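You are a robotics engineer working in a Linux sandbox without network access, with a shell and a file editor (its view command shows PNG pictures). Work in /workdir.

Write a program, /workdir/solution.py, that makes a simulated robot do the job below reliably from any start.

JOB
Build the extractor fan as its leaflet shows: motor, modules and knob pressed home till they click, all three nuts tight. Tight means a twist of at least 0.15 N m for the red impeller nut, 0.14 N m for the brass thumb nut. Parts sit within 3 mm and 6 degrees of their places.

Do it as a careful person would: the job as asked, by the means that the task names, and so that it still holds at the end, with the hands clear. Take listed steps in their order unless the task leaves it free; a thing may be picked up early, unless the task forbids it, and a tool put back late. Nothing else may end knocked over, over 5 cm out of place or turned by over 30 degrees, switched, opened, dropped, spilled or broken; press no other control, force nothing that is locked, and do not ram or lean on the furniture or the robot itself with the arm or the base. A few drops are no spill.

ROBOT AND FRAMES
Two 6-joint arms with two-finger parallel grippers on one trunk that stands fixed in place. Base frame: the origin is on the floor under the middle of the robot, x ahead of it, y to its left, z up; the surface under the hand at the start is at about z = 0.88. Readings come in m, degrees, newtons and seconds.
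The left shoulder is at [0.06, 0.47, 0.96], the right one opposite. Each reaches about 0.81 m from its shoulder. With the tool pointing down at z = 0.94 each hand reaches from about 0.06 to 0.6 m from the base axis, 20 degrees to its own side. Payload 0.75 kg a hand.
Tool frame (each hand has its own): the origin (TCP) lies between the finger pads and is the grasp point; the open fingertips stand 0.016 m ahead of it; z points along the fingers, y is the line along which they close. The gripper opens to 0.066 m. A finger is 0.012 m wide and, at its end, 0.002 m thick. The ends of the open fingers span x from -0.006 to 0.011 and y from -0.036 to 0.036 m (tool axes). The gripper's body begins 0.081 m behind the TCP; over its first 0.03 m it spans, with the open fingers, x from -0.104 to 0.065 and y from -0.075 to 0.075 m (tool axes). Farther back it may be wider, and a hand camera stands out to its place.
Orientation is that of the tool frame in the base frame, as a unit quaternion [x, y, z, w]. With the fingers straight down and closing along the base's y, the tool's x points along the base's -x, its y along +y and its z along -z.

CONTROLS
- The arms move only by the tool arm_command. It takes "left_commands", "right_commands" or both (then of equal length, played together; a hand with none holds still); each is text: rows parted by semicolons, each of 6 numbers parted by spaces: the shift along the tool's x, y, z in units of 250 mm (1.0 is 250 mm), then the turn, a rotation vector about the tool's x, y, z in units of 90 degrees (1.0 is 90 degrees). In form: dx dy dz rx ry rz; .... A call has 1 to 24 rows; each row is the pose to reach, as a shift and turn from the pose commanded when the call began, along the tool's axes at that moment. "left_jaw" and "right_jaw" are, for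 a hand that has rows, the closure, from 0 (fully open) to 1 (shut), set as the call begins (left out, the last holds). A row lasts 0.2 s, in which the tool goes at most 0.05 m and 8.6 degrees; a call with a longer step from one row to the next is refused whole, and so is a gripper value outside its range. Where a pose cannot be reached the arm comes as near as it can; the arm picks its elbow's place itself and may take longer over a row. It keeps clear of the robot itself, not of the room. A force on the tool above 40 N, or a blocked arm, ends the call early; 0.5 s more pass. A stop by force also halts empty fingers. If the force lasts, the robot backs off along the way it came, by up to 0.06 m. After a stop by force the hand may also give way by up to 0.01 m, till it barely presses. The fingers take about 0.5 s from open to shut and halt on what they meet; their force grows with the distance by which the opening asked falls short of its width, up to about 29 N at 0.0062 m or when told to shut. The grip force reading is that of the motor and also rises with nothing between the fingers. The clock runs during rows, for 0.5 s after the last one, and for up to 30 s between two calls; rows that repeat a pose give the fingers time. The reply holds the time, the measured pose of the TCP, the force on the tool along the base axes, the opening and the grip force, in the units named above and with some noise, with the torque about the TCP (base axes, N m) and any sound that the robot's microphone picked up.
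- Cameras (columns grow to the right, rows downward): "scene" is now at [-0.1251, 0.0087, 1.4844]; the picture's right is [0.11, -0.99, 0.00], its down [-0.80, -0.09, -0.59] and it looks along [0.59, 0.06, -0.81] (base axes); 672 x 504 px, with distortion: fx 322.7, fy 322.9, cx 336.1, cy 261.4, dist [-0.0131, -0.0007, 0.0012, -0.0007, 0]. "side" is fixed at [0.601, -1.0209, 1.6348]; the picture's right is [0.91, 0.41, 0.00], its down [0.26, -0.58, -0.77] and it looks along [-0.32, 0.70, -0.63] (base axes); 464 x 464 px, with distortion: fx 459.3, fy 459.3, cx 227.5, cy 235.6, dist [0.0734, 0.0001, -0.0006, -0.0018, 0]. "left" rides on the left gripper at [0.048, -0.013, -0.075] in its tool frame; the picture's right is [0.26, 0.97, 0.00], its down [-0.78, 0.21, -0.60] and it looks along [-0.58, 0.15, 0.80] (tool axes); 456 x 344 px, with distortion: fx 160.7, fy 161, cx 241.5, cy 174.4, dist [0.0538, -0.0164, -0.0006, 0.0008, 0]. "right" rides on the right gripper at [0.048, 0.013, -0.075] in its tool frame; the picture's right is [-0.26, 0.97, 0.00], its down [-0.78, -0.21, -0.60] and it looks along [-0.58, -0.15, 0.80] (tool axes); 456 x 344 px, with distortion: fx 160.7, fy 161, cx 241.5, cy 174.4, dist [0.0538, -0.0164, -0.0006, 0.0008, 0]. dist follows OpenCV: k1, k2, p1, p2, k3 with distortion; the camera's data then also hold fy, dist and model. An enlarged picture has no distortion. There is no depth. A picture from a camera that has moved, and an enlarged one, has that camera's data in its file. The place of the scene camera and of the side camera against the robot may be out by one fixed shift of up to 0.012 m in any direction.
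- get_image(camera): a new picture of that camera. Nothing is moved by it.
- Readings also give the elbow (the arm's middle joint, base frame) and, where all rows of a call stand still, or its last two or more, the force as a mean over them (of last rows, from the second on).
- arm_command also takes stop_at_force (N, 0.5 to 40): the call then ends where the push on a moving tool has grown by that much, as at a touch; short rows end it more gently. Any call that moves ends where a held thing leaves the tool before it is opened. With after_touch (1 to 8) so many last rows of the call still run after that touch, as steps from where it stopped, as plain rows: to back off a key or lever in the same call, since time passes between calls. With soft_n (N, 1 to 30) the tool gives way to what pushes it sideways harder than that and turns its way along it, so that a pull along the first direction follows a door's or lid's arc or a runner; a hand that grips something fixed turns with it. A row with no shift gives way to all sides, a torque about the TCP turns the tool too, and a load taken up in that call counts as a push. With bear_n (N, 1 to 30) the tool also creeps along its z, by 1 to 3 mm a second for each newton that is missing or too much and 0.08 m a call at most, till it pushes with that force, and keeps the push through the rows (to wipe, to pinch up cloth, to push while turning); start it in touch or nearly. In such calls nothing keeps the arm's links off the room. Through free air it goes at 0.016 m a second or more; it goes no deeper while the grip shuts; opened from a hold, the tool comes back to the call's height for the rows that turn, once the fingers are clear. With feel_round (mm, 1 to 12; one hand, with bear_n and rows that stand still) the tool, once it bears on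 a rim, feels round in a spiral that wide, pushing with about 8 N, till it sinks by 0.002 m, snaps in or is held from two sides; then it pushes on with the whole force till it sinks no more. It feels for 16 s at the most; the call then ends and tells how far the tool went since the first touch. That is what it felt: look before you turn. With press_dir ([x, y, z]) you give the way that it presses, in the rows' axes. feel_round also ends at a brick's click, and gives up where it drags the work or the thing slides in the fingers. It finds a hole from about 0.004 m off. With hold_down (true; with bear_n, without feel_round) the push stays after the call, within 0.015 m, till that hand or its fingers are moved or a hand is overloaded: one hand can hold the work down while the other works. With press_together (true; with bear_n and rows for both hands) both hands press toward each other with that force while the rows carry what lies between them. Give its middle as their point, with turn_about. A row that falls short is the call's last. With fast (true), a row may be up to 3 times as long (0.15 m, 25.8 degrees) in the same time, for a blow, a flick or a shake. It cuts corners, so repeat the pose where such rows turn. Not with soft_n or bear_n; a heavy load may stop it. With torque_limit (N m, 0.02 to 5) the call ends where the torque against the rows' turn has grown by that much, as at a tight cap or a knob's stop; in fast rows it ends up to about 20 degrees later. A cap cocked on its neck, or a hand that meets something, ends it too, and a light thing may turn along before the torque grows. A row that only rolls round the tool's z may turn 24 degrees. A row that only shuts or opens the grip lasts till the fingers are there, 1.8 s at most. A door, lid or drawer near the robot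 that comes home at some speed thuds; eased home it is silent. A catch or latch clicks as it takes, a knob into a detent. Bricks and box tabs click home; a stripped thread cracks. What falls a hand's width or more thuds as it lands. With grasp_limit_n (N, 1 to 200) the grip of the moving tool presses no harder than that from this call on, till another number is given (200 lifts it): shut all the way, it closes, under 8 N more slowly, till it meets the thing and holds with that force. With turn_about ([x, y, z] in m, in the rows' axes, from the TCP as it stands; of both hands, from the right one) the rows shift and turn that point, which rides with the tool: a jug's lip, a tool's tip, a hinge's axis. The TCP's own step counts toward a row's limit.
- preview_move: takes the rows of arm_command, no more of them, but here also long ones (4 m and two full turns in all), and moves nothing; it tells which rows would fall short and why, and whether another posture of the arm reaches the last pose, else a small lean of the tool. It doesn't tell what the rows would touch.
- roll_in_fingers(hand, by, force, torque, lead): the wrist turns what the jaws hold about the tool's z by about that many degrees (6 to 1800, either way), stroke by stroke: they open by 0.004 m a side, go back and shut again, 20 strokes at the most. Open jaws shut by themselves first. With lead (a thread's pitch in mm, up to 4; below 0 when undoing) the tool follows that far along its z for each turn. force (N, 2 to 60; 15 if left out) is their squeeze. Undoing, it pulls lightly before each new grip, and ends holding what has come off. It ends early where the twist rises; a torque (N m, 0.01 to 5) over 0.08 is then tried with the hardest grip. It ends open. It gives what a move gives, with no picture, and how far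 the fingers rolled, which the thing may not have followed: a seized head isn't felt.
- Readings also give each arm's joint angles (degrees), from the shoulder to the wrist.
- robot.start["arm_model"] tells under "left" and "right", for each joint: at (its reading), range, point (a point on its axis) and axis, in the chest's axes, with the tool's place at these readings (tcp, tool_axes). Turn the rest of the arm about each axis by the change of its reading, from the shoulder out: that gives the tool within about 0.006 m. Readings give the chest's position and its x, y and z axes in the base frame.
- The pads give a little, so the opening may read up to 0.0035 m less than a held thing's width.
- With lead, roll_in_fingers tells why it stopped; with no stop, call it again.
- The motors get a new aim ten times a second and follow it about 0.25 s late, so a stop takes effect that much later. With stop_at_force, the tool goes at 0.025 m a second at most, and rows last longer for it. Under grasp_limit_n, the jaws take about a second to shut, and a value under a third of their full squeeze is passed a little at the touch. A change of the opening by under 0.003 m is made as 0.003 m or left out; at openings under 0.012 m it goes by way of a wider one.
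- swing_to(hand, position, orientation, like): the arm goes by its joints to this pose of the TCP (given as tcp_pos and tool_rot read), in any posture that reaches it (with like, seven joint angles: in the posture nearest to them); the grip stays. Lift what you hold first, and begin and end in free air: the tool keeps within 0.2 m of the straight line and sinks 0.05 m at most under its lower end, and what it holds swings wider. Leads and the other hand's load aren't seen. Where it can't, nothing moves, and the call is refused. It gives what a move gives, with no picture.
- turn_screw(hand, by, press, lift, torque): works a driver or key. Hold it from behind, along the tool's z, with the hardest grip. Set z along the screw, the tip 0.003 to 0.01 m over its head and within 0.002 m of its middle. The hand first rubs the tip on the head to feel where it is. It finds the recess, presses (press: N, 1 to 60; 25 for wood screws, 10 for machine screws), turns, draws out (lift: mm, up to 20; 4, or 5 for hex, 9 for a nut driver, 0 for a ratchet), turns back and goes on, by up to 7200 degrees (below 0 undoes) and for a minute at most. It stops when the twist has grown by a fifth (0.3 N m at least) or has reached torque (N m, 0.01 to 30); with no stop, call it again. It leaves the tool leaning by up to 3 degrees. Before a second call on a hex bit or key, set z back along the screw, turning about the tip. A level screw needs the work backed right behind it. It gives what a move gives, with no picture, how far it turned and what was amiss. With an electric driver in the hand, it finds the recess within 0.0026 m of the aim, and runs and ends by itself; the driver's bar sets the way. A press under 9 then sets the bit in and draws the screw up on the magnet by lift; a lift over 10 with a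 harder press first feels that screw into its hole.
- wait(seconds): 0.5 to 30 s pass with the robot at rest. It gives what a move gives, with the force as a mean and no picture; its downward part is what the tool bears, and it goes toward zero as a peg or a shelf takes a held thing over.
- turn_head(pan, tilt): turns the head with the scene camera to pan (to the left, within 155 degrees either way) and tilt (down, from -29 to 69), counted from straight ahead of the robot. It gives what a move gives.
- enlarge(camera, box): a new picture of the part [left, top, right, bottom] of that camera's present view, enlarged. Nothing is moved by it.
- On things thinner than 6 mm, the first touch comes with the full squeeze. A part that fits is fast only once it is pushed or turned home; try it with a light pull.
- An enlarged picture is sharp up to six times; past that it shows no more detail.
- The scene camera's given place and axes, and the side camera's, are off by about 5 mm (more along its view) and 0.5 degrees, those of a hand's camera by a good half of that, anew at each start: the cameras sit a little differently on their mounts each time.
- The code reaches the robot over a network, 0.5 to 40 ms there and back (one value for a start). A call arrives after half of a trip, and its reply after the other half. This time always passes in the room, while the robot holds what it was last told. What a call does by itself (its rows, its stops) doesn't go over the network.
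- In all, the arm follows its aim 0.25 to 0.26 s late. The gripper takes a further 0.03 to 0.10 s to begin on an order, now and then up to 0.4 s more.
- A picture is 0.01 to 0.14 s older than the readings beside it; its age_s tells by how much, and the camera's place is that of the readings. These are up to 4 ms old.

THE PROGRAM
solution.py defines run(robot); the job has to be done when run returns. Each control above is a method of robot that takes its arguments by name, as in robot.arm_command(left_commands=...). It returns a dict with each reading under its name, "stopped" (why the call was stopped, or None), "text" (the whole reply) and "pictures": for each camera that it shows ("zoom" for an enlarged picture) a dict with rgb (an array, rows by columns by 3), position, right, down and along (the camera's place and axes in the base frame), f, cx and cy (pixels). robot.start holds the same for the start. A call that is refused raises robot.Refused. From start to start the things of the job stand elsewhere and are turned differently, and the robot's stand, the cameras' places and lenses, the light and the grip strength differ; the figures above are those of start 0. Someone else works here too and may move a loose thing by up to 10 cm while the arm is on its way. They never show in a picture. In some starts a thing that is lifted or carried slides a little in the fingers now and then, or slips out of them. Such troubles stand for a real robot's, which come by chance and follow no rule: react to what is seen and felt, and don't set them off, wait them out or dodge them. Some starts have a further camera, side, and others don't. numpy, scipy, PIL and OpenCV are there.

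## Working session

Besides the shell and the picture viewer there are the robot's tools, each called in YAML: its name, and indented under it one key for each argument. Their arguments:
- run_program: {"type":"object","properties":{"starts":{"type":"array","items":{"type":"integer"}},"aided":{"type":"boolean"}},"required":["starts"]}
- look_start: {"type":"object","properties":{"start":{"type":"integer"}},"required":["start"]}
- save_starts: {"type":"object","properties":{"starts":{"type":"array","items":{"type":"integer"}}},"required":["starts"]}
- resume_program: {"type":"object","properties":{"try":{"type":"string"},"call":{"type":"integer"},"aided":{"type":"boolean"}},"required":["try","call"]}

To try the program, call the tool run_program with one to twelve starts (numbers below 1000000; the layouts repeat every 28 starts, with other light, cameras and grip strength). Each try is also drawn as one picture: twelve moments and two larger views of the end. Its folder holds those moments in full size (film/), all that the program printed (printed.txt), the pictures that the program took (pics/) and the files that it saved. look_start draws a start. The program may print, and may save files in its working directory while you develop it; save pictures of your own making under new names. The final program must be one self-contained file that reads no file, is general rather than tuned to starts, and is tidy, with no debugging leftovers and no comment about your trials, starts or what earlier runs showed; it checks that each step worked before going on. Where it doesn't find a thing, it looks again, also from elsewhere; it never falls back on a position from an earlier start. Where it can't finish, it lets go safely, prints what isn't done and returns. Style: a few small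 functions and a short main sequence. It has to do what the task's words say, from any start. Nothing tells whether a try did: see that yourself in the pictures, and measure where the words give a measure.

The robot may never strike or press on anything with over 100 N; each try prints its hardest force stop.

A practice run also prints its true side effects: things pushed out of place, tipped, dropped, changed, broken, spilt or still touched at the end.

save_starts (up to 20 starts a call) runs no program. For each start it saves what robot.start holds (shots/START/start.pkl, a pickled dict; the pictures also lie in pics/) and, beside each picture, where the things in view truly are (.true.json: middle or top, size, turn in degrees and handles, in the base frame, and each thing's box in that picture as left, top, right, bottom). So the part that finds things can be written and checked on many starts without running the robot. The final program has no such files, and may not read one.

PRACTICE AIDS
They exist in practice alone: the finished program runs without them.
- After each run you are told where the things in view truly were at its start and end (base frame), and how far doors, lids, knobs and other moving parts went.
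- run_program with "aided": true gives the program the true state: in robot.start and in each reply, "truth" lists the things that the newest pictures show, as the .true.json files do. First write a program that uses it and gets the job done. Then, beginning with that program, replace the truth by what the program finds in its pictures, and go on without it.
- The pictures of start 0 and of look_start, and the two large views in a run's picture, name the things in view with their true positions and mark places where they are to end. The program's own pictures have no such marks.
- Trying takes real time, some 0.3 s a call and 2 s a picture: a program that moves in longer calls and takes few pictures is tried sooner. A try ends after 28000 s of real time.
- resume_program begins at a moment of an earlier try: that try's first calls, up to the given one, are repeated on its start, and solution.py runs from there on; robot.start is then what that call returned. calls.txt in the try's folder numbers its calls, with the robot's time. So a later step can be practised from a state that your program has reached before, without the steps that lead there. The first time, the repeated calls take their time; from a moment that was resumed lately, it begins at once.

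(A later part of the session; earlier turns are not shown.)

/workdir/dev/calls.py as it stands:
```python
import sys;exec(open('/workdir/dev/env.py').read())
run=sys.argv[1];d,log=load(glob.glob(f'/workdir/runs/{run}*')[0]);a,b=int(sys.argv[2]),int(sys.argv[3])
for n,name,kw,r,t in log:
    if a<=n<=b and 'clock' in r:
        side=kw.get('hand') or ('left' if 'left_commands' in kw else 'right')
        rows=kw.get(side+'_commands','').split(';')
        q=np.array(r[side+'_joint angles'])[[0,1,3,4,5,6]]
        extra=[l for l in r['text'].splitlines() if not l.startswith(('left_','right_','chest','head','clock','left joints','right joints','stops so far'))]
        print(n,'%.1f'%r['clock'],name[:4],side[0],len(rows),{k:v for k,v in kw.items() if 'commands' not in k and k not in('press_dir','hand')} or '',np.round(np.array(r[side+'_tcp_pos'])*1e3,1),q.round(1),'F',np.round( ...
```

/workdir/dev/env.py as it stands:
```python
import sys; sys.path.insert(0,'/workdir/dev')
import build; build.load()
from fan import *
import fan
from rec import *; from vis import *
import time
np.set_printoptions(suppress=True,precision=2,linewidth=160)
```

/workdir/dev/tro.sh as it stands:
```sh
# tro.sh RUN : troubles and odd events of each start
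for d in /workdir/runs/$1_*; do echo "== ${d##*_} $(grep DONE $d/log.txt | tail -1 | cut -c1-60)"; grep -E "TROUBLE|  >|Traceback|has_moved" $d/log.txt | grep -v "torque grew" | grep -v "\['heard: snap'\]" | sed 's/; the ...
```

run_program:
  starts: [120,121,123,124,129,125,134,137,114,127,128,122]

```text
start 120: the program ran to its end; ended at 1287 s after 969 calls; force stops 4, the hardest at 50 N; side effects: none; picture: runs/059_start120/film.png
truly, at the start (base frame, m): fan housing middle [0.49, -0.017, 0.934], turned 13.0 degrees; grey duct ring middle [0.527, -0.205, 0.913], turned -90.0 degrees; black impeller middle [0.534, -0.334, 0.903], turned -90.0 degrees; fan cover middle [0.519, 0.307, 0.922], turned -100.0 degrees; fan motor middle [0.619, -0.273, 0.902], turned 88.0 degrees; red impeller nut middle [0.384, -0.135, 0.897], turned 120.0 degrees; blue timer module middle [0.537, 0.105, 0.931], turned -90.0 degrees; green humidity module middle [0.366, 0.236, 0.896], turned -61.0 degrees; yellow capacitor middle [0.6, 0.184, 0.896], turned 35.0 degrees; brass thumb nut middle [0.387, -0.296, 0.895], turned -105.0 degrees; brass thumb nut middle [0.365, -0.252, 0.892], turned -21.0 degrees; blue timer knob middle [0.392, -0.411, 0.896], turned 104.0 degrees; fan parts board middle [0.482, -0.04, 0.884], turned -90.0 degrees; toothbrush middle [0.621, -0.085, 0.888], turned -92.0 degrees; tooth mug middle [0.644, 0.115, 0.928], turned 0.0 degrees; toothbrush middle [0.654, -0.075, 0.888], turned -88.0 degrees
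truly, at the end (base frame, m): fan housing middle [0.46, -0.236, 0.934], turned -68.0 degrees; grey duct ring middle [0.449, -0.211, 0.917], turned -156.0 degrees; black impeller middle [0.45, -0.21, 0.931], turned -107.0 degrees; fan cover middle [0.46, -0.235, 0.948], turned -69.0 degrees; fan motor middle [0.45, -0.211, 0.924], turned -177.0 degrees; red impeller nut middle [0.45, -0.211, 0.953], turned 74.0 degrees; blue timer module middle [0.48, -0.292, 0.935], turned -67.0 degrees; green humidity module middle [0.515, -0.265, 0.915], turned -68.0 degrees; yellow capacitor middle [0.442, -0.306, 0.914], turned 51.0 degrees; brass thumb nut middle [0.534, -0.287, 0.974], turned -95.0 degrees; brass thumb nut middle [0.386, -0.185, 0.974], turned 146.0 degrees; blue timer knob middle [0.48, -0.292, 0.976], turned 80.0 degrees
truly, parts that move: ultraviolet steriliser start button slides from 0 (shut) to 3 (open) mm: -0 at the start, -0 to -0 on the way, -0 at the end; ultrasonic cleaner start button slides from 0 (shut) to 3 (open) mm: -0 at the start, -0 to -0 on the way, -0 at the end; counter top left drawer slides from 0 (shut) to 391 (open) mm: 0 at the start, 0 to 0 on the way, 0 at the end; sensor soap dispenser power button slides from 0 (shut) to 3 (open) mm: -0 at the start, -0 to -0 on the way, -0 at the end
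The fan is built.

start 121: the program ran to its end; ended at 1336 s after 988 calls; force stops 0; side effects: none; picture: runs/059_start121/film.png
truly, at the start (base frame, m): fan housing middle [0.432, -0.08, 0.934], turned -90.0 degrees; grey duct ring middle [0.477, -0.255, 0.913], turned -90.0 degrees; black impeller middle [0.445, -0.416, 0.903], turned -52.0 degrees; fan cover middle [0.448, 0.207, 0.922], turned -8.0 degrees; fan motor middle [0.376, -0.245, 0.911], turned -137.0 degrees; red impeller nut middle [0.326, -0.363, 0.897], turned 59.0 degrees; blue timer module middle [0.487, 0.055, 0.931], turned -90.0 degrees; green humidity module middle [0.329, -0.016, 0.898], turned 92.0 degrees; yellow capacitor middle [0.405, 0.097, 0.899], turned 62.0 degrees; brass thumb nut middle [0.315, -0.189, 0.892], turned 75.0 degrees; brass thumb nut middle [0.561, -0.336, 0.886], turned -20.0 degrees; blue timer knob middle [0.373, -0.299, 0.896], turned 44.0 degrees; fan parts board middle [0.432, -0.09, 0.884], turned -90.0 degrees; tooth mug middle [0.594, 0.065, 0.928], turned 0.0 degrees; toothbrush middle [0.571, -0.135, 0.888], turned -92.0 degrees; toothbrush middle [0.604, -0.125, 0.888], turned -88.0 degrees
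truly, at the end (base frame, m): fan housing middle [0.429, -0.153, 0.934], turned -90.0 degrees; grey duct ring middle [0.429, -0.126, 0.917], turned -14.0 degrees; black impeller middle [0.427, -0.125, 0.931], turned -18.0 degrees; fan cover middle [0.43, -0.153, 0.948], turned -91.0 degrees; fan motor middle [0.429, -0.126, 0.924], turned 24.0 degrees; red impeller nut middle [0.429, -0.126, 0.953], turned 8.0 degrees; blue timer module middle [0.427, -0.213, 0.936], turned -91.0 degrees; green humidity module middle [0.469, -0.2, 0.915], turned 89.0 degrees; yellow capacitor middle [0.386, -0.21, 0.914], turned -93.0 degrees; brass thumb nut middle [0.379, -0.077, 0.974], turned -40.0 degrees; brass thumb nut middle [0.478, -0.228, 0.974], turned 125.0 degrees; blue timer knob middle [0.427, -0.213, 0.977], turned 30.0 degrees
truly, parts that move: ultraviolet steriliser start button slides from 0 (shut) to 3 (open) mm: -0 at the start, -0 to -0 on the way, -0 at the end; ultrasonic cleaner start button slides from 0 (shut) to 3 (open) mm: -0 at the start, -0 to -0 on the way, -0 at the end; counter top left drawer slides from 0 (shut) to 391 (open) mm: 0 at the start, 0 to 0 on the way, 0 at the end; sensor soap dispenser power button slides from 0 (shut) to 3 (open) mm: -0 at the start, -0 to -0 on the way, -0 at the end; electric toothbrush button slides from 0 (shut) to 3 (open) mm: -0 at the start, -0 to -0 on the way, -0 at the end
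The fan is built.

start 123: the program ran to its end; ended at 1415 s after 1033 calls; force stops 0; side effects: none; picture: runs/059_start123/film.png
truly, at the start (base frame, m): fan housing middle [0.482, -0.03, 0.934], turned -90.0 degrees; grey duct ring middle [0.527, -0.205, 0.913], turned -90.0 degrees; black impeller middle [0.504, -0.34, 0.903], turned -98.0 degrees; fan cover middle [0.536, 0.307, 0.921], turned 164.0 degrees; fan motor middle [0.367, -0.065, 0.911], turned -127.0 degrees; red impeller nut middle [0.608, -0.257, 0.893], turned -51.0 degrees; blue timer module middle [0.537, 0.105, 0.931], turned -90.0 degrees; green humidity module middle [0.4, 0.173, 0.898], turned -145.0 degrees; yellow capacitor middle [0.389, 0.071, 0.899], turned 90.0 degrees; brass thumb nut middle [0.407, -0.266, 0.895], turned 156.0 degrees; brass thumb nut middle [0.361, -0.346, 0.886], turned 137.0 degrees; blue timer knob middle [0.363, -0.124, 0.889], turned 92.0 degrees; fan parts board middle [0.482, -0.04, 0.884], turned -90.0 degrees; tooth mug middle [0.644, 0.115, 0.928], turned 0.0 degrees; toothbrush middle [0.621, -0.085, 0.888], turned -92.0 degrees; toothbrush middle [0.654, -0.075, 0.888], turned -88.0 degrees
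truly, at the end (base frame, m): fan housing middle [0.476, -0.227, 0.934], turned -96.0 degrees; grey duct ring middle [0.477, -0.201, 0.917], turned -34.0 degrees; black impeller middle [0.477, -0.2, 0.931], turned -44.0 degrees; fan cover middle [0.476, -0.227, 0.948], turned -97.0 degrees; fan motor middle [0.478, -0.2, 0.924], turned 74.0 degrees; red impeller nut middle [0.478, -0.2, 0.953], turned -55.0 degrees; blue timer module middle [0.467, -0.287, 0.936], turned 84.0 degrees; yellow capacitor middle [0.427, -0.281, 0.914], turned 69.0 degrees; brass thumb nut middle [0.518, -0.307, 0.974], turned 139.0 degrees; brass thumb nut middle [0.434, -0.147, 0.974], turned 143.0 degrees; blue timer knob middle [0.466, -0.288, 0.977], turned 157.0 degrees
truly, parts that move: counter top left drawer slides from 0 (shut) to 391 (open) mm: 0 at the start, 0 to 0 on the way, 0 at the end; ultraviolet steriliser start button slides from 0 (shut) to 3 (open) mm: -0 at the start, -0 to -0 on the way, -0 at the end; electric toothbrush button slides from 0 (shut) to 3 (open) mm: -0 at the start, -0 to -0 on the way, -0 at the end; washing machine start button slides from 0 (shut) to 3 (open) mm: -0 at the start, -0 to -0 on the way, -0 at the end; ultrasonic cleaner lid turns from 0 (shut) to 98 (open) degrees: -0 at the start, -0 to -0 on the way, -0 at the end; ultrasonic cleaner start button slides from 0 (shut) to 3 (open) mm: -0 at the start, -0 to -0 on the way, -0 at the end
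The fan is built.

start 124: the program ran to its end; ended at 1229 s after 923 calls; force stops 0; side effects: none; picture: runs/059_start124/film.png
truly, at the start (base frame, m): fan housing middle [0.332, 0.02, 0.934], turned -90.0 degrees; grey duct ring middle [0.377, -0.155, 0.913], turned -90.0 degrees; black impeller middle [0.37, -0.32, 0.903], turned 132.0 degrees; fan cover middle [0.368, 0.289, 0.922], turned -8.0 degrees; fan motor middle [0.267, -0.154, 0.911], turned 139.0 degrees; red impeller nut middle [0.213, -0.158, 0.893], turned -164.0 degrees; blue timer module middle [0.387, 0.155, 0.931], turned -90.0 degrees; green humidity module middle [0.472, 0.109, 0.889], turned -102.0 degrees; yellow capacitor middle [0.226, 0.075, 0.899], turned -32.0 degrees; brass thumb nut middle [0.224, -0.227, 0.895], turned 72.0 degrees; brass thumb nut middle [0.286, -0.231, 0.895], turned 113.0 degrees; blue timer knob middle [0.224, -0.307, 0.896], turned 80.0 degrees; fan parts board middle [0.332, 0.01, 0.884], turned -90.0 degrees; tooth mug middle [0.494, 0.165, 0.928], turned 0.0 degrees; toothbrush middle [0.471, -0.035, 0.888], turned -92.0 degrees; toothbrush middle [0.504, -0.025, 0.888], turned -88.0 degrees
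truly, at the end (base frame, m): fan housing middle [0.342, -0.082, 0.934], turned -91.0 degrees; grey duct ring middle [0.343, -0.055, 0.917], turned -32.0 degrees; black impeller middle [0.344, -0.054, 0.931], turned -139.0 degrees; fan cover middle [0.342, -0.082, 0.948], turned -91.0 degrees; fan motor middle [0.343, -0.055, 0.924], turned -173.0 degrees; red impeller nut middle [0.343, -0.055, 0.953], turned 123.0 degrees; blue timer module middle [0.339, -0.142, 0.935], turned 89.0 degrees; green humidity module middle [0.381, -0.13, 0.915], turned -91.0 degrees; yellow capacitor middle [0.298, -0.139, 0.914], turned -121.0 degrees; brass thumb nut middle [0.391, -0.158, 0.974], turned 50.0 degrees; brass thumb nut middle [0.294, -0.006, 0.974], turned 81.0 degrees; blue timer knob middle [0.339, -0.141, 0.976], turned 86.0 degrees; fan leaflet middle [0.334, -0.605, 1.013], turned -90.0 degrees; spectacles middle [0.479, -0.345, 0.901], turned -90.0 degrees
truly, parts that move: ultraviolet steriliser start button slides from 0 (shut) to 3 (open) mm: -0 at the start, -0 to -0 on the way, -0 at the end; ultrasonic cleaner start button slides from 0 (shut) to 3 (open) mm: -0 at the start, -0 to -0 on the way, -0 at the end; counter top left drawer slides from 0 (shut) to 391 (open) mm: 0 at the start, 0 to 0 on the way, 0 at the end; electric toothbrush button slides from 0 (shut) to 3 (open) mm: -0 at the start, -0 to -0 on the way, -0 at the end; sensor soap dispenser power button slides from 0 (shut) to 3 (open) mm: -0 at the start, -0 to -0 on the way, -0 at the end
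The fan is built.

start 129: the program ran to its end; ended at 1405 s after 1032 calls; force stops 0; side effects: none; picture: runs/059_start129/film.png
truly, at the start (base frame, m): fan housing middle [0.482, 0.07, 0.934], turned -90.0 degrees; grey duct ring middle [0.527, -0.105, 0.913], turned -90.0 degrees; black impeller middle [0.534, -0.234, 0.903], turned -90.0 degrees; fan cover middle [0.541, 0.389, 0.922], turned -98.0 degrees; fan motor middle [0.425, -0.091, 0.911], turned 0.0 degrees; red impeller nut middle [0.45, -0.194, 0.897], turned -77.0 degrees; blue timer module middle [0.537, 0.205, 0.931], turned -90.0 degrees; green humidity module middle [0.381, -0.002, 0.898], turned 87.0 degrees; yellow capacitor middle [0.383, 0.269, 0.899], turned 55.0 degrees; brass thumb nut middle [0.385, -0.31, 0.895], turned 86.0 degrees; brass thumb nut middle [0.433, -0.3, 0.895], turned -77.0 degrees; blue timer knob middle [0.456, -0.252, 0.896], turned -70.0 degrees; fan parts board middle [0.482, 0.06, 0.884], turned -90.0 degrees; toothbrush middle [0.621, 0.015, 0.888], turned -92.0 degrees; tooth mug middle [0.644, 0.215, 0.928], turned 0.0 degrees; dental retainer middle [0.639, -0.15, 0.885], turned 0.0 degrees
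truly, at the end (base frame, m): fan housing middle [0.484, -0.111, 0.934], turned -35.0 degrees; grey duct ring middle [0.461, -0.095, 0.917], turned -31.0 degrees; black impeller middle [0.462, -0.094, 0.931], turned -89.0 degrees; fan cover middle [0.484, -0.111, 0.948], turned -36.0 degrees; fan motor middle [0.462, -0.095, 0.924], turned -136.0 degrees; red impeller nut middle [0.462, -0.095, 0.953], turned -119.0 degrees; blue timer module middle [0.531, -0.147, 0.935], turned -35.0 degrees; green humidity module middle [0.545, -0.105, 0.915], turned 144.0 degrees; yellow capacitor middle [0.507, -0.179, 0.914], turned 175.0 degrees; brass thumb nut middle [0.574, -0.113, 0.974], turned 56.0 degrees; brass thumb nut middle [0.394, -0.108, 0.974], turned -7.0 degrees; blue timer knob middle [0.531, -0.148, 0.977], turned -31.0 degrees; fan leaflet middle [0.471, -0.553, 1.013], turned -90.0 degrees
truly, parts that move: ultraviolet steriliser start button slides from 0 (shut) to 3 (open) mm: -0 at the start, -0 to -0 on the way, -0 at the end; counter top left drawer slides from 0 (shut) to 391 (open) mm: 0 at the start, 0 to 0 on the way, 0 at the end; ultrasonic cleaner start button slides from 0 (shut) to 3 (open) mm: -0 at the start, -0 to -0 on the way, -0 at the end; ultrasonic cleaner lid turns from 0 (shut) to 98 (open) degrees: -0 at the start, -0 to -0 on the way, -0 at the end; sensor soap dispenser power button slides from 0 (shut) to 3 (open) mm: -0 at the start, -0 to -0 on the way, -0 at the end
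The fan is built.

start 125: the program ran to its end; ended at 1269 s after 961 calls; force stops 0; side effects: none; picture: runs/059_start125/film.png
truly, at the start (base frame, m): fan housing middle [0.332, 0.02, 0.934], turned -90.0 degrees; grey duct ring middle [0.39, -0.139, 0.913], turned -2.0 degrees; black impeller middle [0.384, -0.284, 0.903], turned -90.0 degrees; fan cover middle [0.374, 0.336, 0.922], turned 37.0 degrees; fan motor middle [0.235, -0.147, 0.911], turned -66.0 degrees; red impeller nut middle [0.275, -0.235, 0.897], turned -139.0 degrees; blue timer module middle [0.387, 0.155, 0.931], turned -90.0 degrees; green humidity module middle [0.235, 0.012, 0.898], turned 8.0 degrees; yellow capacitor middle [0.258, 0.19, 0.899], turned 54.0 degrees; brass thumb nut middle [0.228, -0.2, 0.895], turned -25.0 degrees; brass thumb nut middle [0.215, -0.254, 0.892], turned 37.0 degrees; blue timer knob middle [0.309, -0.316, 0.896], turned -128.0 degrees; fan parts board middle [0.332, 0.01, 0.884], turned -90.0 degrees; toothbrush middle [0.471, -0.035, 0.888], turned -92.0 degrees; tooth mug middle [0.494, 0.165, 0.928], turned 0.0 degrees; toothbrush middle [0.504, -0.025, 0.888], turned -88.0 degrees
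truly, at the end (base frame, m): fan housing middle [0.306, 0.026, 0.934], turned -111.0 degrees; grey duct ring middle [0.316, 0.051, 0.917], turned 38.0 degrees; black impeller middle [0.315, 0.051, 0.931], turned -30.0 degrees; fan cover middle [0.306, 0.026, 0.948], turned -111.0 degrees; fan motor middle [0.316, 0.05, 0.924], turned -84.0 degrees; red impeller nut middle [0.316, 0.05, 0.953], turned -147.0 degrees; blue timer module middle [0.283, -0.031, 0.936], turned -110.0 degrees; green humidity module middle [0.327, -0.032, 0.915], turned -110.0 degrees; yellow capacitor middle [0.246, -0.013, 0.914], turned -21.0 degrees; brass thumb nut middle [0.327, -0.062, 0.974], turned -28.0 degrees; brass thumb nut middle [0.286, 0.113, 0.974], turned -121.0 degrees; blue timer knob middle [0.283, -0.032, 0.977], turned -98.0 degrees; fan leaflet middle [0.322, -0.618, 1.013], turned -92.0 degrees; spectacles middle [0.479, -0.345, 0.901], turned -90.0 degrees
truly, parts that move: ultraviolet steriliser start button slides from 0 (shut) to 3 (open) mm: -0 at the start, -0 to -0 on the way, -0 at the end; ultrasonic cleaner start button slides from 0 (shut) to 3 (open) mm: -0 at the start, -0 to -0 on the way, -0 at the end; counter top left drawer slides from 0 (shut) to 391 (open) mm: 0 at the start, 0 to 0 on the way, 0 at the end; sensor soap dispenser power button slides from 0 (shut) to 3 (open) mm: -0 at the start, -0 to -0 on the way, -0 at the end
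The fan is built.

start 134: the program ran to its end; ended at 1277 s after 913 calls; force stops 0; side effects: none; picture: runs/059_start134/film.png
truly, at the start (base frame, m): fan housing middle [0.386, -0.122, 0.934], turned -11.0 degrees; grey duct ring middle [0.427, -0.305, 0.913], turned -90.0 degrees; black impeller middle [0.408, -0.454, 0.903], turned -58.0 degrees; fan cover middle [0.428, 0.202, 0.922], turned 92.0 degrees; fan motor middle [0.366, 0.014, 0.911], turned 124.0 degrees; red impeller nut middle [0.263, -0.483, 0.893], turned 15.0 degrees; blue timer module middle [0.437, 0.005, 0.931], turned -90.0 degrees; green humidity module middle [0.424, 0.083, 0.898], turned -6.0 degrees; yellow capacitor middle [0.521, -0.045, 0.89], turned 67.0 degrees; brass thumb nut middle [0.628, -0.339, 0.886], turned -159.0 degrees; blue timer knob middle [0.321, -0.388, 0.896], turned -133.0 degrees; fan parts board middle [0.382, -0.14, 0.884], turned -90.0 degrees; toothbrush middle [0.521, -0.185, 0.888], turned -92.0 degrees; tooth mug middle [0.544, 0.015, 0.928], turned 0.0 degrees; toothbrush middle [0.554, -0.175, 0.888], turned -88.0 degrees; ultraviolet steriliser start button middle [0.603, -0.27, 0.912], slid to -0.0 (shut 0.0, open 0.003)
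truly, at the end (base frame, m): fan housing middle [0.367, -0.22, 0.934], turned -12.0 degrees; grey duct ring middle [0.34, -0.214, 0.917], turned -39.0 degrees; black impeller middle [0.34, -0.214, 0.931], turned -26.0 degrees; fan cover middle [0.367, -0.22, 0.948], turned -12.0 degrees; fan motor middle [0.34, -0.214, 0.924], turned -9.0 degrees; red impeller nut middle [0.34, -0.214, 0.953], turned 124.0 degrees; blue timer module middle [0.425, -0.235, 0.935], turned 168.0 degrees; green humidity module middle [0.422, -0.191, 0.915], turned -12.0 degrees; yellow capacitor middle [0.415, -0.274, 0.914], turned -97.0 degrees; brass thumb nut middle [0.283, -0.254, 0.974], turned 138.0 degrees; brass thumb nut middle [0.451, -0.187, 0.974], turned -46.0 degrees; blue timer knob middle [0.425, -0.235, 0.977], turned -99.0 degrees; fan parts board middle [0.382, -0.14, 0.884], turned -90.0 degrees
truly, parts that move: ultraviolet steriliser start button slides from 0 (shut) to 3 (open) mm: -0 at the start, -0 to -0 on the way, -0 at the end; electric toothbrush button slides from 0 (shut) to 3 (open) mm: -0 at the start, -0 to -0 on the way, -0 at the end; counter top left drawer slides from 0 (shut) to 391 (open) mm: 0 at the start, 0 to 0 on the way, 0 at the end; ultrasonic cleaner start button slides from 0 (shut) to 3 (open) mm: -0 at the start, -0 to -0 on the way, -0 at the end; sensor soap dispenser power button slides from 0 (shut) to 3 (open) mm: -0 at the start, -0 to -0 on the way, -0 at the end; washing machine start button slides from 0 (shut) to 3 (open) mm: -0 at the start, -0 to -0 on the way, -0 at the end; ultrasonic cleaner lid turns from 0 (shut) to 98 (open) degrees: -0 at the start, -0 to -0 on the way, -0 at the end
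The fan is built.

start 137: the program ran to its end; ended at 1289 s after 973 calls; force stops 0; side effects: none; picture: runs/059_start137/film.png
truly, at the start (base frame, m): fan housing middle [0.332, -0.08, 0.934], turned -90.0 degrees; grey duct ring middle [0.377, -0.255, 0.913], turned -90.0 degrees; black impeller middle [0.374, -0.386, 0.903], turned -11.0 degrees; fan cover middle [0.372, 0.28, 0.922], turned -104.0 degrees; fan motor middle [0.281, -0.241, 0.911], turned -10.0 degrees; red impeller nut middle [0.295, -0.399, 0.897], turned 138.0 degrees; blue timer module middle [0.387, 0.055, 0.931], turned -90.0 degrees; green humidity module middle [0.217, -0.201, 0.897], turned 92.0 degrees; yellow capacitor middle [0.425, -0.15, 0.899], turned -66.0 degrees; brass thumb nut middle [0.543, -0.291, 0.886], turned -154.0 degrees; brass thumb nut middle [0.307, -0.464, 0.895], turned 149.0 degrees; blue timer knob middle [0.228, -0.497, 0.89], turned -162.0 degrees; fan parts board middle [0.332, -0.09, 0.884], turned -90.0 degrees; tooth mug middle [0.494, 0.065, 0.928], turned 0.0 degrees; toothbrush middle [0.471, -0.135, 0.888], turned -92.0 degrees; toothbrush middle [0.504, -0.125, 0.888], turned -88.0 degrees
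truly, at the end (base frame, m): fan housing middle [0.376, -0.249, 0.934], turned 63.0 degrees; grey duct ring middle [0.363, -0.272, 0.917], turned 122.0 degrees; black impeller middle [0.365, -0.273, 0.931], turned 151.0 degrees; fan cover middle [0.376, -0.249, 0.948], turned 63.0 degrees; fan motor middle [0.363, -0.273, 0.924], turned 93.0 degrees; red impeller nut middle [0.363, -0.273, 0.953], turned -47.0 degrees; blue timer module middle [0.405, -0.197, 0.936], turned 62.0 degrees; green humidity module middle [0.362, -0.189, 0.915], turned -117.0 degrees; yellow capacitor middle [0.44, -0.217, 0.914], turned -27.0 degrees; brass thumb nut middle [0.386, -0.338, 0.974], turned 171.0 degrees; brass thumb nut middle [0.366, -0.159, 0.974], turned -8.0 degrees; blue timer knob middle [0.406, -0.197, 0.977], turned -132.0 degrees; fan leaflet middle [0.334, -0.705, 1.013], turned -90.0 degrees; spectacles middle [0.479, -0.445, 0.901], turned -90.0 degrees; face cloth middle [0.454, 0.468, 0.853], its own corners [[0.365, 0.355, 0.853], [0.561, 0.377, 0.854], [0.54, 0.574, 0.853], [0.344, 0.552, 0.853]], 100% lying open; dental retainer middle [0.489, -0.3, 0.885], turned 0.0 degrees
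truly, parts that move: washing machine start button slides from 0 (shut) to 3 (open) mm: -0 at the start, -0 to -0 on the way, -0 at the end; electric toothbrush button slides from 0 (shut) to 3 (open) mm: -0 at the start, -0 to -0 on the way, -0 at the end; ultraviolet steriliser start button slides from 0 (shut) to 3 (open) mm: -0 at the start, -0 to -0 on the way, -0 at the end; ultrasonic cleaner start button slides from 0 (shut) to 3 (open) mm: -0 at the start, -0 to -0 on the way, -0 at the end; sensor soap dispenser power button slides from 0 (shut) to 3 (open) mm: -0 at the start, -0 to -0 on the way, -0 at the end; ultrasonic cleaner lid turns from 0 (shut) to 98 (open) degrees: -0 at the start, -0 to -0 on the way, -0 at the end; counter top left drawer slides from 0 (shut) to 391 (open) mm: 0 at the start, 0 to 0 on the way, 0 at the end
The fan is built.

start 114: the program ran to its end; ended at 1189 s after 893 calls; force stops 0; side effects: none; picture: runs/059_start114/film.png
truly, at the start (base frame, m): fan housing middle [0.421, 0.045, 0.934], turned -13.0 degrees; grey duct ring middle [0.477, -0.155, 0.913], turned -90.0 degrees; black impeller middle [0.451, -0.276, 0.903], turned 85.0 degrees; fan cover middle [0.483, 0.349, 0.921], turned 12.0 degrees; fan motor middle [0.352, -0.101, 0.911], turned -1.0 degrees; red impeller nut middle [0.362, -0.219, 0.897], turned 86.0 degrees; blue timer module middle [0.487, 0.155, 0.931], turned -90.0 degrees; green humidity module middle [0.518, -0.07, 0.898], turned -38.0 degrees; yellow capacitor middle [0.336, 0.318, 0.899], turned 84.0 degrees; brass thumb nut middle [0.33, -0.336, 0.895], turned -83.0 degrees; brass thumb nut middle [0.562, -0.21, 0.89], turned -158.0 degrees; blue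 timer knob middle [0.369, -0.284, 0.896], turned -3.0 degrees; fan parts board middle [0.432, 0.01, 0.884], turned -90.0 degrees; toothbrush middle [0.571, -0.035, 0.888], turned -92.0 degrees; tooth mug middle [0.594, 0.165, 0.928], turned 0.0 degrees; toothbrush middle [0.604, -0.025, 0.888], turned -88.0 degrees
truly, at the end (base frame, m): fan housing middle [0.406, -0.122, 0.934], turned -76.0 degrees; grey duct ring middle [0.4, -0.096, 0.917], turned -91.0 degrees; black impeller middle [0.4, -0.097, 0.931], turned 97.0 degrees; fan cover middle [0.406, -0.123, 0.948], turned -76.0 degrees; fan motor middle [0.4, -0.096, 0.924], turned -125.0 degrees; red impeller nut middle [0.4, -0.096, 0.953], turned -145.0 degrees; blue timer module middle [0.418, -0.181, 0.935], turned -76.0 degrees; green humidity module middle [0.456, -0.158, 0.915], turned 103.0 degrees; brass thumb nut middle [0.473, -0.183, 0.974], turned -24.0 degrees; brass thumb nut middle [0.34, -0.061, 0.974], turned -100.0 degrees; blue timer knob middle [0.418, -0.181, 0.976], turned -13.0 degrees; fan leaflet middle [0.422, -0.61, 1.013], turned -91.0 degrees
truly, parts that move: ultraviolet steriliser start button slides from 0 (shut) to 3 (open) mm: -0 at the start, -0 to -0 on the way, -0 at the end; counter top left drawer slides from 0 (shut) to 391 (open) mm: 0 at the start, 0 to 0 on the way, 0 at the end; ultrasonic cleaner start button slides from 0 (shut) to 3 (open) mm: -0 at the start, -0 to -0 on the way, -0 at the end; sensor soap dispenser power button slides from 0 (shut) to 3 (open) mm: -0 at the start, -0 to -0 on the way, -0 at the end
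The fan is built.

start 127: the program ran to its end; ended at 1484 s after 1071 calls; force stops 1, the hardest at 40 N; side effects: none; picture: runs/059_start127/film.png
truly, at the start (base frame, m): fan housing middle [0.432, 0.02, 0.934], turned -90.0 degrees; grey duct ring middle [0.493, -0.169, 0.913], turned 89.0 degrees; black impeller middle [0.484, -0.284, 0.903], turned -90.0 degrees; fan cover middle [0.432, 0.29, 0.922], turned -90.0 degrees; fan motor middle [0.37, -0.125, 0.92], turned -90.0 degrees; red impeller nut middle [0.329, -0.196, 0.897], turned 92.0 degrees; blue timer module middle [0.487, 0.155, 0.931], turned -90.0 degrees; green humidity module middle [0.533, -0.057, 0.898], turned 30.0 degrees; yellow capacitor middle [0.338, -0.007, 0.899], turned -176.0 degrees; brass thumb nut middle [0.334, -0.261, 0.895], turned 89.0 degrees; brass thumb nut middle [0.445, -0.357, 0.895], turned -150.0 degrees; blue timer knob middle [0.396, -0.379, 0.889], turned -179.0 degrees; fan parts board middle [0.432, 0.01, 0.884], turned -90.0 degrees; tooth mug middle [0.594, 0.165, 0.928], turned 0.0 degrees; toothbrush middle [0.571, -0.035, 0.888], turned -92.0 degrees; dental retainer middle [0.589, -0.2, 0.885], turned 0.0 degrees
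truly, at the end (base frame, m): fan housing middle [0.394, -0.181, 0.934], turned -102.0 degrees; grey duct ring middle [0.399, -0.155, 0.917], turned 152.0 degrees; black impeller middle [0.401, -0.154, 0.931], turned -138.0 degrees; fan cover middle [0.394, -0.181, 0.948], turned -102.0 degrees; fan motor middle [0.4, -0.155, 0.924], turned 7.0 degrees; red impeller nut middle [0.4, -0.155, 0.953], turned 64.0 degrees; blue timer module middle [0.379, -0.24, 0.935], turned 78.0 degrees; green humidity module middle [0.423, -0.236, 0.915], turned -103.0 degrees; yellow capacitor middle [0.34, -0.229, 0.914], turned 138.0 degrees; brass thumb nut middle [0.427, -0.265, 0.974], turned 39.0 degrees; brass thumb nut middle [0.361, -0.097, 0.974], turned 127.0 degrees; blue timer knob middle [0.379, -0.239, 0.976], turned -75.0 degrees; fan leaflet middle [0.417, -0.632, 1.013], turned -91.0 degrees
truly, parts that move: ultraviolet steriliser start button slides from 0 (shut) to 3 (open) mm: -0 at the start, -0 to -0 on the way, -0 at the end; ultrasonic cleaner start button slides from 0 (shut) to 3 (open) mm: -0 at the start, -0 to -0 on the way, -0 at the end; sensor soap dispenser power button slides from 0 (shut) to 3 (open) mm: -0 at the start, -0 to -0 on the way, -0 at the end; counter top left drawer slides from 0 (shut) to 391 (open) mm: 0 at the start, 0 to 0 on the way, 0 at the end; washing machine start button slides from 0 (shut) to 3 (open) mm: -0 at the start, -0 to -0 on the way, -0 at the end
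The fan is built.

start 128: the program ran to its end; ended at 1303 s after 953 calls; force stops 0; side effects: none; picture: runs/059_start128/film.png
truly, at the start (base frame, m): fan housing middle [0.482, 0.07, 0.934], turned -90.0 degrees; grey duct ring middle [0.527, -0.105, 0.913], turned -90.0 degrees; black impeller middle [0.534, -0.234, 0.903], turned -90.0 degrees; fan cover middle [0.451, 0.388, 0.922], turned -59.0 degrees; fan motor middle [0.381, -0.075, 0.911], turned 152.0 degrees; red impeller nut middle [0.365, -0.145, 0.893], turned -104.0 degrees; blue timer module middle [0.537, 0.205, 0.931], turned -90.0 degrees; green humidity module middle [0.361, 0.202, 0.894], turned 6.0 degrees; yellow capacitor middle [0.448, 0.184, 0.899], turned 128.0 degrees; brass thumb nut middle [0.429, -0.289, 0.895], turned -111.0 degrees; brass thumb nut middle [0.375, -0.282, 0.895], turned 70.0 degrees; blue timer knob middle [0.446, -0.13, 0.896], turned 12.0 degrees; fan parts board middle [0.482, 0.06, 0.884], turned -90.0 degrees; tooth mug middle [0.644, 0.215, 0.928], turned 0.0 degrees; toothbrush middle [0.621, 0.015, 0.888], turned -92.0 degrees; dental retainer middle [0.639, -0.15, 0.885], turned 0.0 degrees
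truly, at the end (base frame, m): fan housing middle [0.458, -0.099, 0.934], turned 73.0 degrees; grey duct ring middle [0.45, -0.125, 0.917], turned 91.0 degrees; black impeller middle [0.451, -0.126, 0.931], turned 77.0 degrees; fan cover middle [0.459, -0.099, 0.948], turned 72.0 degrees; fan motor middle [0.45, -0.125, 0.924], turned -72.0 degrees; red impeller nut middle [0.45, -0.125, 0.953], turned 114.0 degrees; blue timer module middle [0.478, -0.043, 0.935], turned 73.0 degrees; green humidity module middle [0.434, -0.043, 0.915], turned -107.0 degrees; yellow capacitor middle [0.517, -0.057, 0.914], turned -16.0 degrees; brass thumb nut middle [0.433, -0.013, 0.974], turned 147.0 degrees; brass thumb nut middle [0.484, -0.186, 0.974], turned 73.0 degrees; blue timer knob middle [0.478, -0.042, 0.976], turned -112.0 degrees; fan leaflet middle [0.473, -0.602, 1.013], turned -88.0 degrees
truly, parts that move: ultraviolet steriliser start button slides from 0 (shut) to 3 (open) mm: -0 at the start, -0 to -0 on the way, -0 at the end; counter top left drawer slides from 0 (shut) to 391 (open) mm: 0 at the start, 0 to 0 on the way, 0 at the end; ultrasonic cleaner start button slides from 0 (shut) to 3 (open) mm: -0 at the start, -0 to -0 on the way, -0 at the end; sensor soap dispenser power button slides from 0 (shut) to 3 (open) mm: -0 at the start, -0 to -0 on the way, -0 at the end; washing machine start button slides from 0 (shut) to 3 (open) mm: -0 at the start, -0 to -0 on the way, -0 at the end
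The fan is built.

start 122: the program ran to its end; ended at 1311 s after 1003 calls; force stops 1, the hardest at 40 N; side effects: none; picture: runs/059_start122/film.png
truly, at the start (base frame, m): fan housing middle [0.332, 0.02, 0.934], turned -90.0 degrees; grey duct ring middle [0.377, -0.155, 0.913], turned -90.0 degrees; black impeller middle [0.384, -0.284, 0.903], turned -90.0 degrees; fan cover middle [0.332, 0.29, 0.922], turned -90.0 degrees; fan motor middle [0.224, -0.146, 0.911], turned 178.0 degrees; red impeller nut middle [0.461, -0.194, 0.892], turned -17.0 degrees; blue timer module middle [0.387, 0.155, 0.931], turned -90.0 degrees; green humidity module middle [0.431, -0.028, 0.898], turned 161.0 degrees; yellow capacitor middle [0.427, 0.291, 0.899], turned -78.0 degrees; brass thumb nut middle [0.27, -0.306, 0.895], turned 89.0 degrees; brass thumb nut middle [0.291, -0.182, 0.895], turned 11.0 degrees; blue timer knob middle [0.211, -0.044, 0.887], turned -179.0 degrees; tooth mug middle [0.494, 0.165, 0.928], turned 0.0 degrees; fan parts board middle [0.332, 0.01, 0.884], turned -90.0 degrees; toothbrush middle [0.471, -0.035, 0.888], turned -92.0 degrees; electric toothbrush button middle [0.622, 0.175, 1.007], slid to -0.0 (shut 0.0, open 0.003)
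truly, at the end (base frame, m): fan housing middle [0.335, -0.037, 0.934], turned -90.0 degrees; grey duct ring middle [0.334, -0.01, 0.917], turned -27.0 degrees; black impeller middle [0.334, -0.009, 0.931], turned -11.0 degrees; fan cover middle [0.336, -0.037, 0.948], turned -90.0 degrees; fan motor middle [0.335, -0.01, 0.924], turned -127.0 degrees; red impeller nut middle [0.335, -0.01, 0.953], turned -126.0 degrees; blue timer module middle [0.335, -0.097, 0.936], turned 90.0 degrees; green humidity module middle [0.375, -0.083, 0.915], turned 91.0 degrees; yellow capacitor middle [0.292, -0.095, 0.914], turned 150.0 degrees; brass thumb nut middle [0.386, -0.111, 0.974], turned 86.0 degrees; brass thumb nut middle [0.284, 0.038, 0.974], turned -125.0 degrees; blue timer knob middle [0.336, -0.097, 0.977], turned 99.0 degrees; fan leaflet middle [0.32, -0.608, 1.013], turned -90.0 degrees; spectacles middle [0.479, -0.345, 0.901], turned -90.0 degrees; ultrasonic cleaner start button middle [0.536, -0.39, 0.927], slid to -0.0 (shut 0.0, open 0.003)
truly, parts that move: electric toothbrush button slides from 0 (shut) to 3 (open) mm: -0 at the start, -0 to -0 on the way, -0 at the end; ultrasonic cleaner start button slides from 0 (shut) to 3 (open) mm: -0 at the start, -0 to -0 on the way, -0 at the end; ultraviolet steriliser start button slides from 0 (shut) to 3 (open) mm: -0 at the start, -0 to -0 on the way, -0 at the end; counter top left drawer slides from 0 (shut) to 391 (open) mm: 0 at the start, 0 to 0 on the way, 0 at the end; sensor soap dispenser power button slides from 0 (shut) to 3 (open) mm: -0 at the start, -0 to -0 on the way, -0 at the end
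The fan is built.
```

```bash
cd /workdir && bash dev/tro.sh 059 | cut -c1-150 | head -90
```

```text
== start114 #892 1186 build_on DONE knob real 2276 cpu 128
#310   > ['heard: pop']
#726 959 TROUBLE look_at the brass nut is not where it was 0.11
#731 965 has_moved brass nut
== start120 #968 1284 build_on DONE knob real 2414 cpu 148
#173   > ['stopped in row 4 (right hand): the force on the tool passed its limit at 40 N (the readings are from after the']
#186   > ['stopped in row 2 (right hand): the force on the tool passed its limit at 40 N (the readings are from after the']
#193   > ['stopped in row 3 (right hand): the force on the tool passed its limit at 40 N (the readings are from after the']
#194   > ['stopped in row 5 (right hand): the force on the tool passed its limit at 50 N (the readings are from after the']
== start121 #987 1333 build_on DONE knob real 2457 cpu 168
#129   > ['stopped in row 2 (right hand): the held thing left the tool
#130 128 TROUBLE look_in_hand the motor is not in the fingers as it was 0.16
#292   > ['heard: pop']
#429   > ['heard: pop']
== start122 #1002 1308 build_on DONE knob real 2504 cpu 135
#690   > ['stopped in row 11 (right hand): the held thing left the tool
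#696 908 TROUBLE look_at_housing the housing is not where it was 0.26
#758   > ['stopped in row 1 (right hand): the force on the tool passed its limit at 40 N (the readings are from after the']
#758 982 TROUBLE take_hold the fingers missed the brass nut 0.79
#890 1179 TROUBLE look_at_housing the housing is not where it was 0.14
== start123 #1032 1411 build_on DONE knob real 2557 cpu 155
#125 134 has_moved red nut
#729   > ['stopped in row 14 (right hand): the held thing left the tool
#739 1012 TROUBLE look_at_housing the housing is not where it was 0.16
#920   > ['stopped in row 14 (right hand): the held thing left the tool
#928 1280 TROUBLE look_at_housing the housing is not where it was 0.26
== start124 #922 1226 build_on DONE knob real 2410 cpu 136
== start125 #960 1266 build_on DONE knob real 2544 cpu 135
#347   > ['heard: pop']
== start127 #1070 1481 build_on DONE knob real 2640 cpu 187
#182 204 TROUBLE look_at the impeller is not where it was 0.15
#187 211 has_moved impeller
#323   > ['heard: pop']
#495 646 TROUBLE take_hold the hand can't get to the capacitor that way 0.66
#918   > ['stopped in row 2 (right hand): the held thing left the tool
#927 1287 TROUBLE look_at_housing the housing is not where it was 0.23
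#1059   > ['stopped in row 3 (right hand): the force on the tool passed its limit at 40 N (the readings are from after the']
== start128 #952 1300 build_on DONE knob real 2578 cpu 132
== start129 #1031 1402 build_on DONE knob real 2755 cpu 172
#197 232 TROUBLE look_at the impeller is not where it was 0.12
#202 239 has_moved impeller
#784   > ['stopped in row 14 (right hand): the held thing left the tool
#794 1083 TROUBLE look_at_housing the housing is not where it was 0.13
== start134 #912 1274 build_on DONE knob real 2309 cpu 159
#294   > ['heard: pop']
== start137 #972 1285 build_on DONE knob real 2347 cpu 174
#282   > ['heard: pop']
#420 504 TROUBLE look_at the capacitor lies the other way round 0.56
#676   > ['stopped in row 14 (right hand): the held thing left the tool
#684 868 TROUBLE look_at_housing the housing is not where it was 0.12
#843   > ['stopped in row 14 (right hand): the held thing left the tool
#852 1094 TROUBLE look_at_housing the housing is not where it was 0.10
#907   > ['right hand out of reach, approached as far as the arm can: row 5 (row 5: joint 6 at its end (1 is at the shoul']
#908   > ['right hand out of reach, approached as far as the arm can: row 1 (row 1: joint 6 at its end (1 is at the shoul']
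#909   > ['right hand out of reach, approached as far as the arm can: row 1 (row 1: joint 6 at its end (1 is at the shoul']
```

```bash
cd /workdir && for x in "137 676" "137 843" "123 729" "129 784" "122 690"; do set -- $x; echo "== $x"; grep -vE "^   (housing|rec|settle)" runs/059_start$1/log.txt | grep -B2 -A4 "^#$2  " | grep -v PRINT | cut -c1-110; python dev/calls.py 059_start$1 $(($2-2)) $(($2+1)) | cut -c1-175; done
```

```text
== 137 676
#663 828 regrip h 2.1 sc 0.69 gap 20.7 clicks 4 
#673 843 regrip h 0.9 sc 0.67 gap 20.7 clicks 4 
#676   > ['stopped in row 14 (right hand): the held thing left the tool; the commanded pose is now the measure
#684 868 TROUBLE look_at_housing the housing is not where it was 0.12
#692 881 locate True housing [ 360 -219  935] up [0. 0. 1.] v0.0
#696 888 look_from_above right at [ 361 -129  976] q [49.  4. 87. -0. 74. 30.]
674 844.5 arm_ r 3  [ 387.3 -159.8  985.3] [  45.2   19.7   77.5   -3.9   83.9 -153.7] F [ 3.  3. 12.] M [-0.25  0.43 -0.07] g20.7 
675 852.8 arm_ r 24 {'torque_limit': 0.09} [ 385.7 -159.7  984.7] [45.2 19.8 77.5 -3.7 84.3 35.2] F [-3. -2.  8.] M [-0.14  0.3   0.04] g20.7 
676 858.5 arm_ r 14 {'torque_limit': 0.09} [ 387.  -156.8  982.4] [ 45.4  20.1  77.5  -3.8  83.5 146.5] F [2. 3. 4.] M [-0.25  0.33  0.01] g0.0 ['stopped in row 14 (right hand
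677 859.4 arm_ r 2  [ 387.  -156.8  982.4] [ 45.4  20.1  77.5  -3.7  83.5 146.5] F [-4. -4. -2.] M [ 0.26 -0.32  0.05] g0.0 
== 137 843
#829 1056 regrip h 2.2 sc 0.68 gap 20.7 clicks 4 
#840 1071 regrip h 1.1 sc 0.69 gap 20.7 clicks 4 
#843   > ['stopped in row 14 (right hand): the held thing left the tool; the commanded pose is now the measure
#852 1094 TROUBLE look_at_housing the housing is not where it was 0.10
#860 1101 locate True housing [ 376 -243  935] up [0. 0. 1.] v0.0
#863 1107 look_from_above right at [ 388 -333  976] q [ 37.  -7. 103. -20.  80.  17.]
841 1072.3 arm_ r 3  [ 364.9 -320.   986.7] [  28.4   -1.   105.4   -3.8   77.1 -153.5] F [-4. -1.  6.] M [-0.03 -0.24 -0.01] g20.7 
842 1077.6 arm_ r 24 {'torque_limit': 0.09} [ 364.1 -319.8  985.9] [ 28.5  -0.8 105.4  -3.7  77.3  35.5] F [-2. -1.  8.] M [-0.09  0.32  0.07] g20.7 
843 1083.4 arm_ r 14 {'torque_limit': 0.09} [ 365.  -317.2  983.3] [ 28.6  -0.4 105.4  -3.5  76.7 146.7] F [3. 0. 4.] M [-0.12  0.38 -0.02] g0.0 ['stopped in row 14 (right han
844 1084.3 arm_ r 2  [ 365.  -317.2  983.3] [ 28.6  -0.4 105.4  -3.5  76.7 146.7] F [ 1.  0. -1.] M [ 0.17 -0.16 -0.03] g0.0 
== 123 729
#715 968 regrip h 1.5 sc 0.66 gap 20.7 clicks 4 
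#726 988 regrip h 0.8 sc 0.64 gap 20.4 clicks 4 
#729   > ['stopped in row 14 (right hand): the held thing left the tool; the commanded pose is now the measure
#739 1012 TROUBLE look_at_housing the housing is not where it was 0.16
#747 1020 locate True housing [ 501 -169  935] up [0. 0. 1.] v0.0
#751 1027 look_from_above right at [ 517 -257  975] q [ 12.   3.  96.  28.  57. -24.]
727 989.3 arm_ r 3  [ 501.2 -232.   987.9] [  28.7   30.5   59.7   -0.9   90.5 -148.1] F [ 2.  1. 10.] M [-0.13  0.38  0.01] g20.4 
728 994.6 arm_ r 24 {'torque_limit': 0.09} [ 499.9 -231.6  987.3] [28.8 30.6 59.6 -0.9 90.8 41. ] F [-5. -1.  7.] M [-0.2   0.37  0.06] g20.7 
729 999.9 arm_ r 14 {'torque_limit': 0.09} [ 500.2 -227.9  983.9] [ 29.   30.9  59.7  -0.5  90.1 149.2] F [-6. -3. -3.] M [-0.04 -0.14 -0.04] g0.0 ['stopped in row 14 (right h
730 1000.8 arm_ r 2  [ 500.2 -227.7  983.9] [ 29.   30.9  59.7  -0.5  90.1 149.2] F [2. 0. 1.] M [-0.11  0.05 -0.07] g0.0 
== 129 784
#769 1035 regrip h 1.9 sc 0.68 gap 20.7 clicks 4 
#781 1060 regrip h 1.1 sc 0.67 gap 20.5 clicks 4 
#784   > ['stopped in row 14 (right hand): the held thing left the tool; the commanded pose is now the measure
#794 1083 TROUBLE look_at_housing the housing is not where it was 0.13
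#802 1091 locate True housing [ 470 -142  935] up [0. 0. 1.] v0.0
#805 1098 look_from_above right at [ 518 -219  976] q [ 29.  18.  68.  -0.  79. -60.]
782 1061.3 arm_ r 3  [ 488.6 -214.3  987.6] [  31.2   32.1   57.    -1.1   94.  -144.5] F [ 6.  2. 13.] M [-0.14  0.39  0.  ] g20.5 
783 1066.7 arm_ r 24 {'torque_limit': 0.09} [ 486.9 -214.   987.1] [31.3 32.2 57.  -0.9 94.4 44.5] F [-12.  -7.   4.] M [-0.11  0.27  0.06] g20.5 
784 1072.0 arm_ r 14 {'torque_limit': 0.09} [ 488.3 -211.2  984. ] [ 31.5  32.6  56.8  -0.8  93.8 155.4] F [-12.  -8.  -6.] M [ 0.14 -0.34 -0.04] g0.0 ['stopped in row 14 (rig
785 1072.9 arm_ r 2  [ 488.3 -211.3  983.9] [ 31.5  32.6  56.9  -0.8  93.8 155.4] F [-3. -2. -3.] M [ 0.19 -0.27  0.02] g0.0 
== 122 690
#677 875 regrip h 1.4 sc 0.69 gap 20.6 clicks 4 
#688 896 regrip h 0.7 sc 0.69 gap 20.9 clicks 4 
#690   > ['stopped in row 11 (right hand): the held thing left the tool; the commanded pose is now the measure
#696 908 TROUBLE look_at_housing the housing is not where it was 0.26
#704 920 look_from_above right at [368 -78 975] q [ 39.   2.  98.  28.  57. -54.]
#706 920 inspect brass nut [366 -77 976] up [-0.01 -0.01  1.  ] v0.0 m1 [0.55 0.54]
688 895.8 arm_ r 6 {'grasp_limit_n': 20, 'right_jaw': 1.0} [387.9 -88.8 985.4] [  51.2   30.8   59.7   -4.9   90.1 -152.2] F [ 3.  4. -1.] M [ 0.18 -0.27  0.03] g20.9 
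689 896.9 arm_ r 3  [388.1 -88.9 984.5] [  51.2   30.8   59.9   -4.9   89.9 -152.2] F [ 9. 11. 14.] M [-0.23  0.45  0.04] g20.9 
690 902.1 arm_ r 24 {'torque_limit': 0.09} [393.2 -94.1 981.5] [ 50.6  31.2  59.9  -5.4  90.2 -66.8] F [-4. -4. -2.] M [ 0.05 -0.1   0.01] g0.0 ['stopped in row 11 (right hand
691 903.0 arm_ r 2  [393.2 -94.1 981.5] [ 50.6  31.2  59.9  -5.4  90.2 -66.8] F [2. 4. 2.] M [-0.14  0.07 -0.05] g0.0 
```

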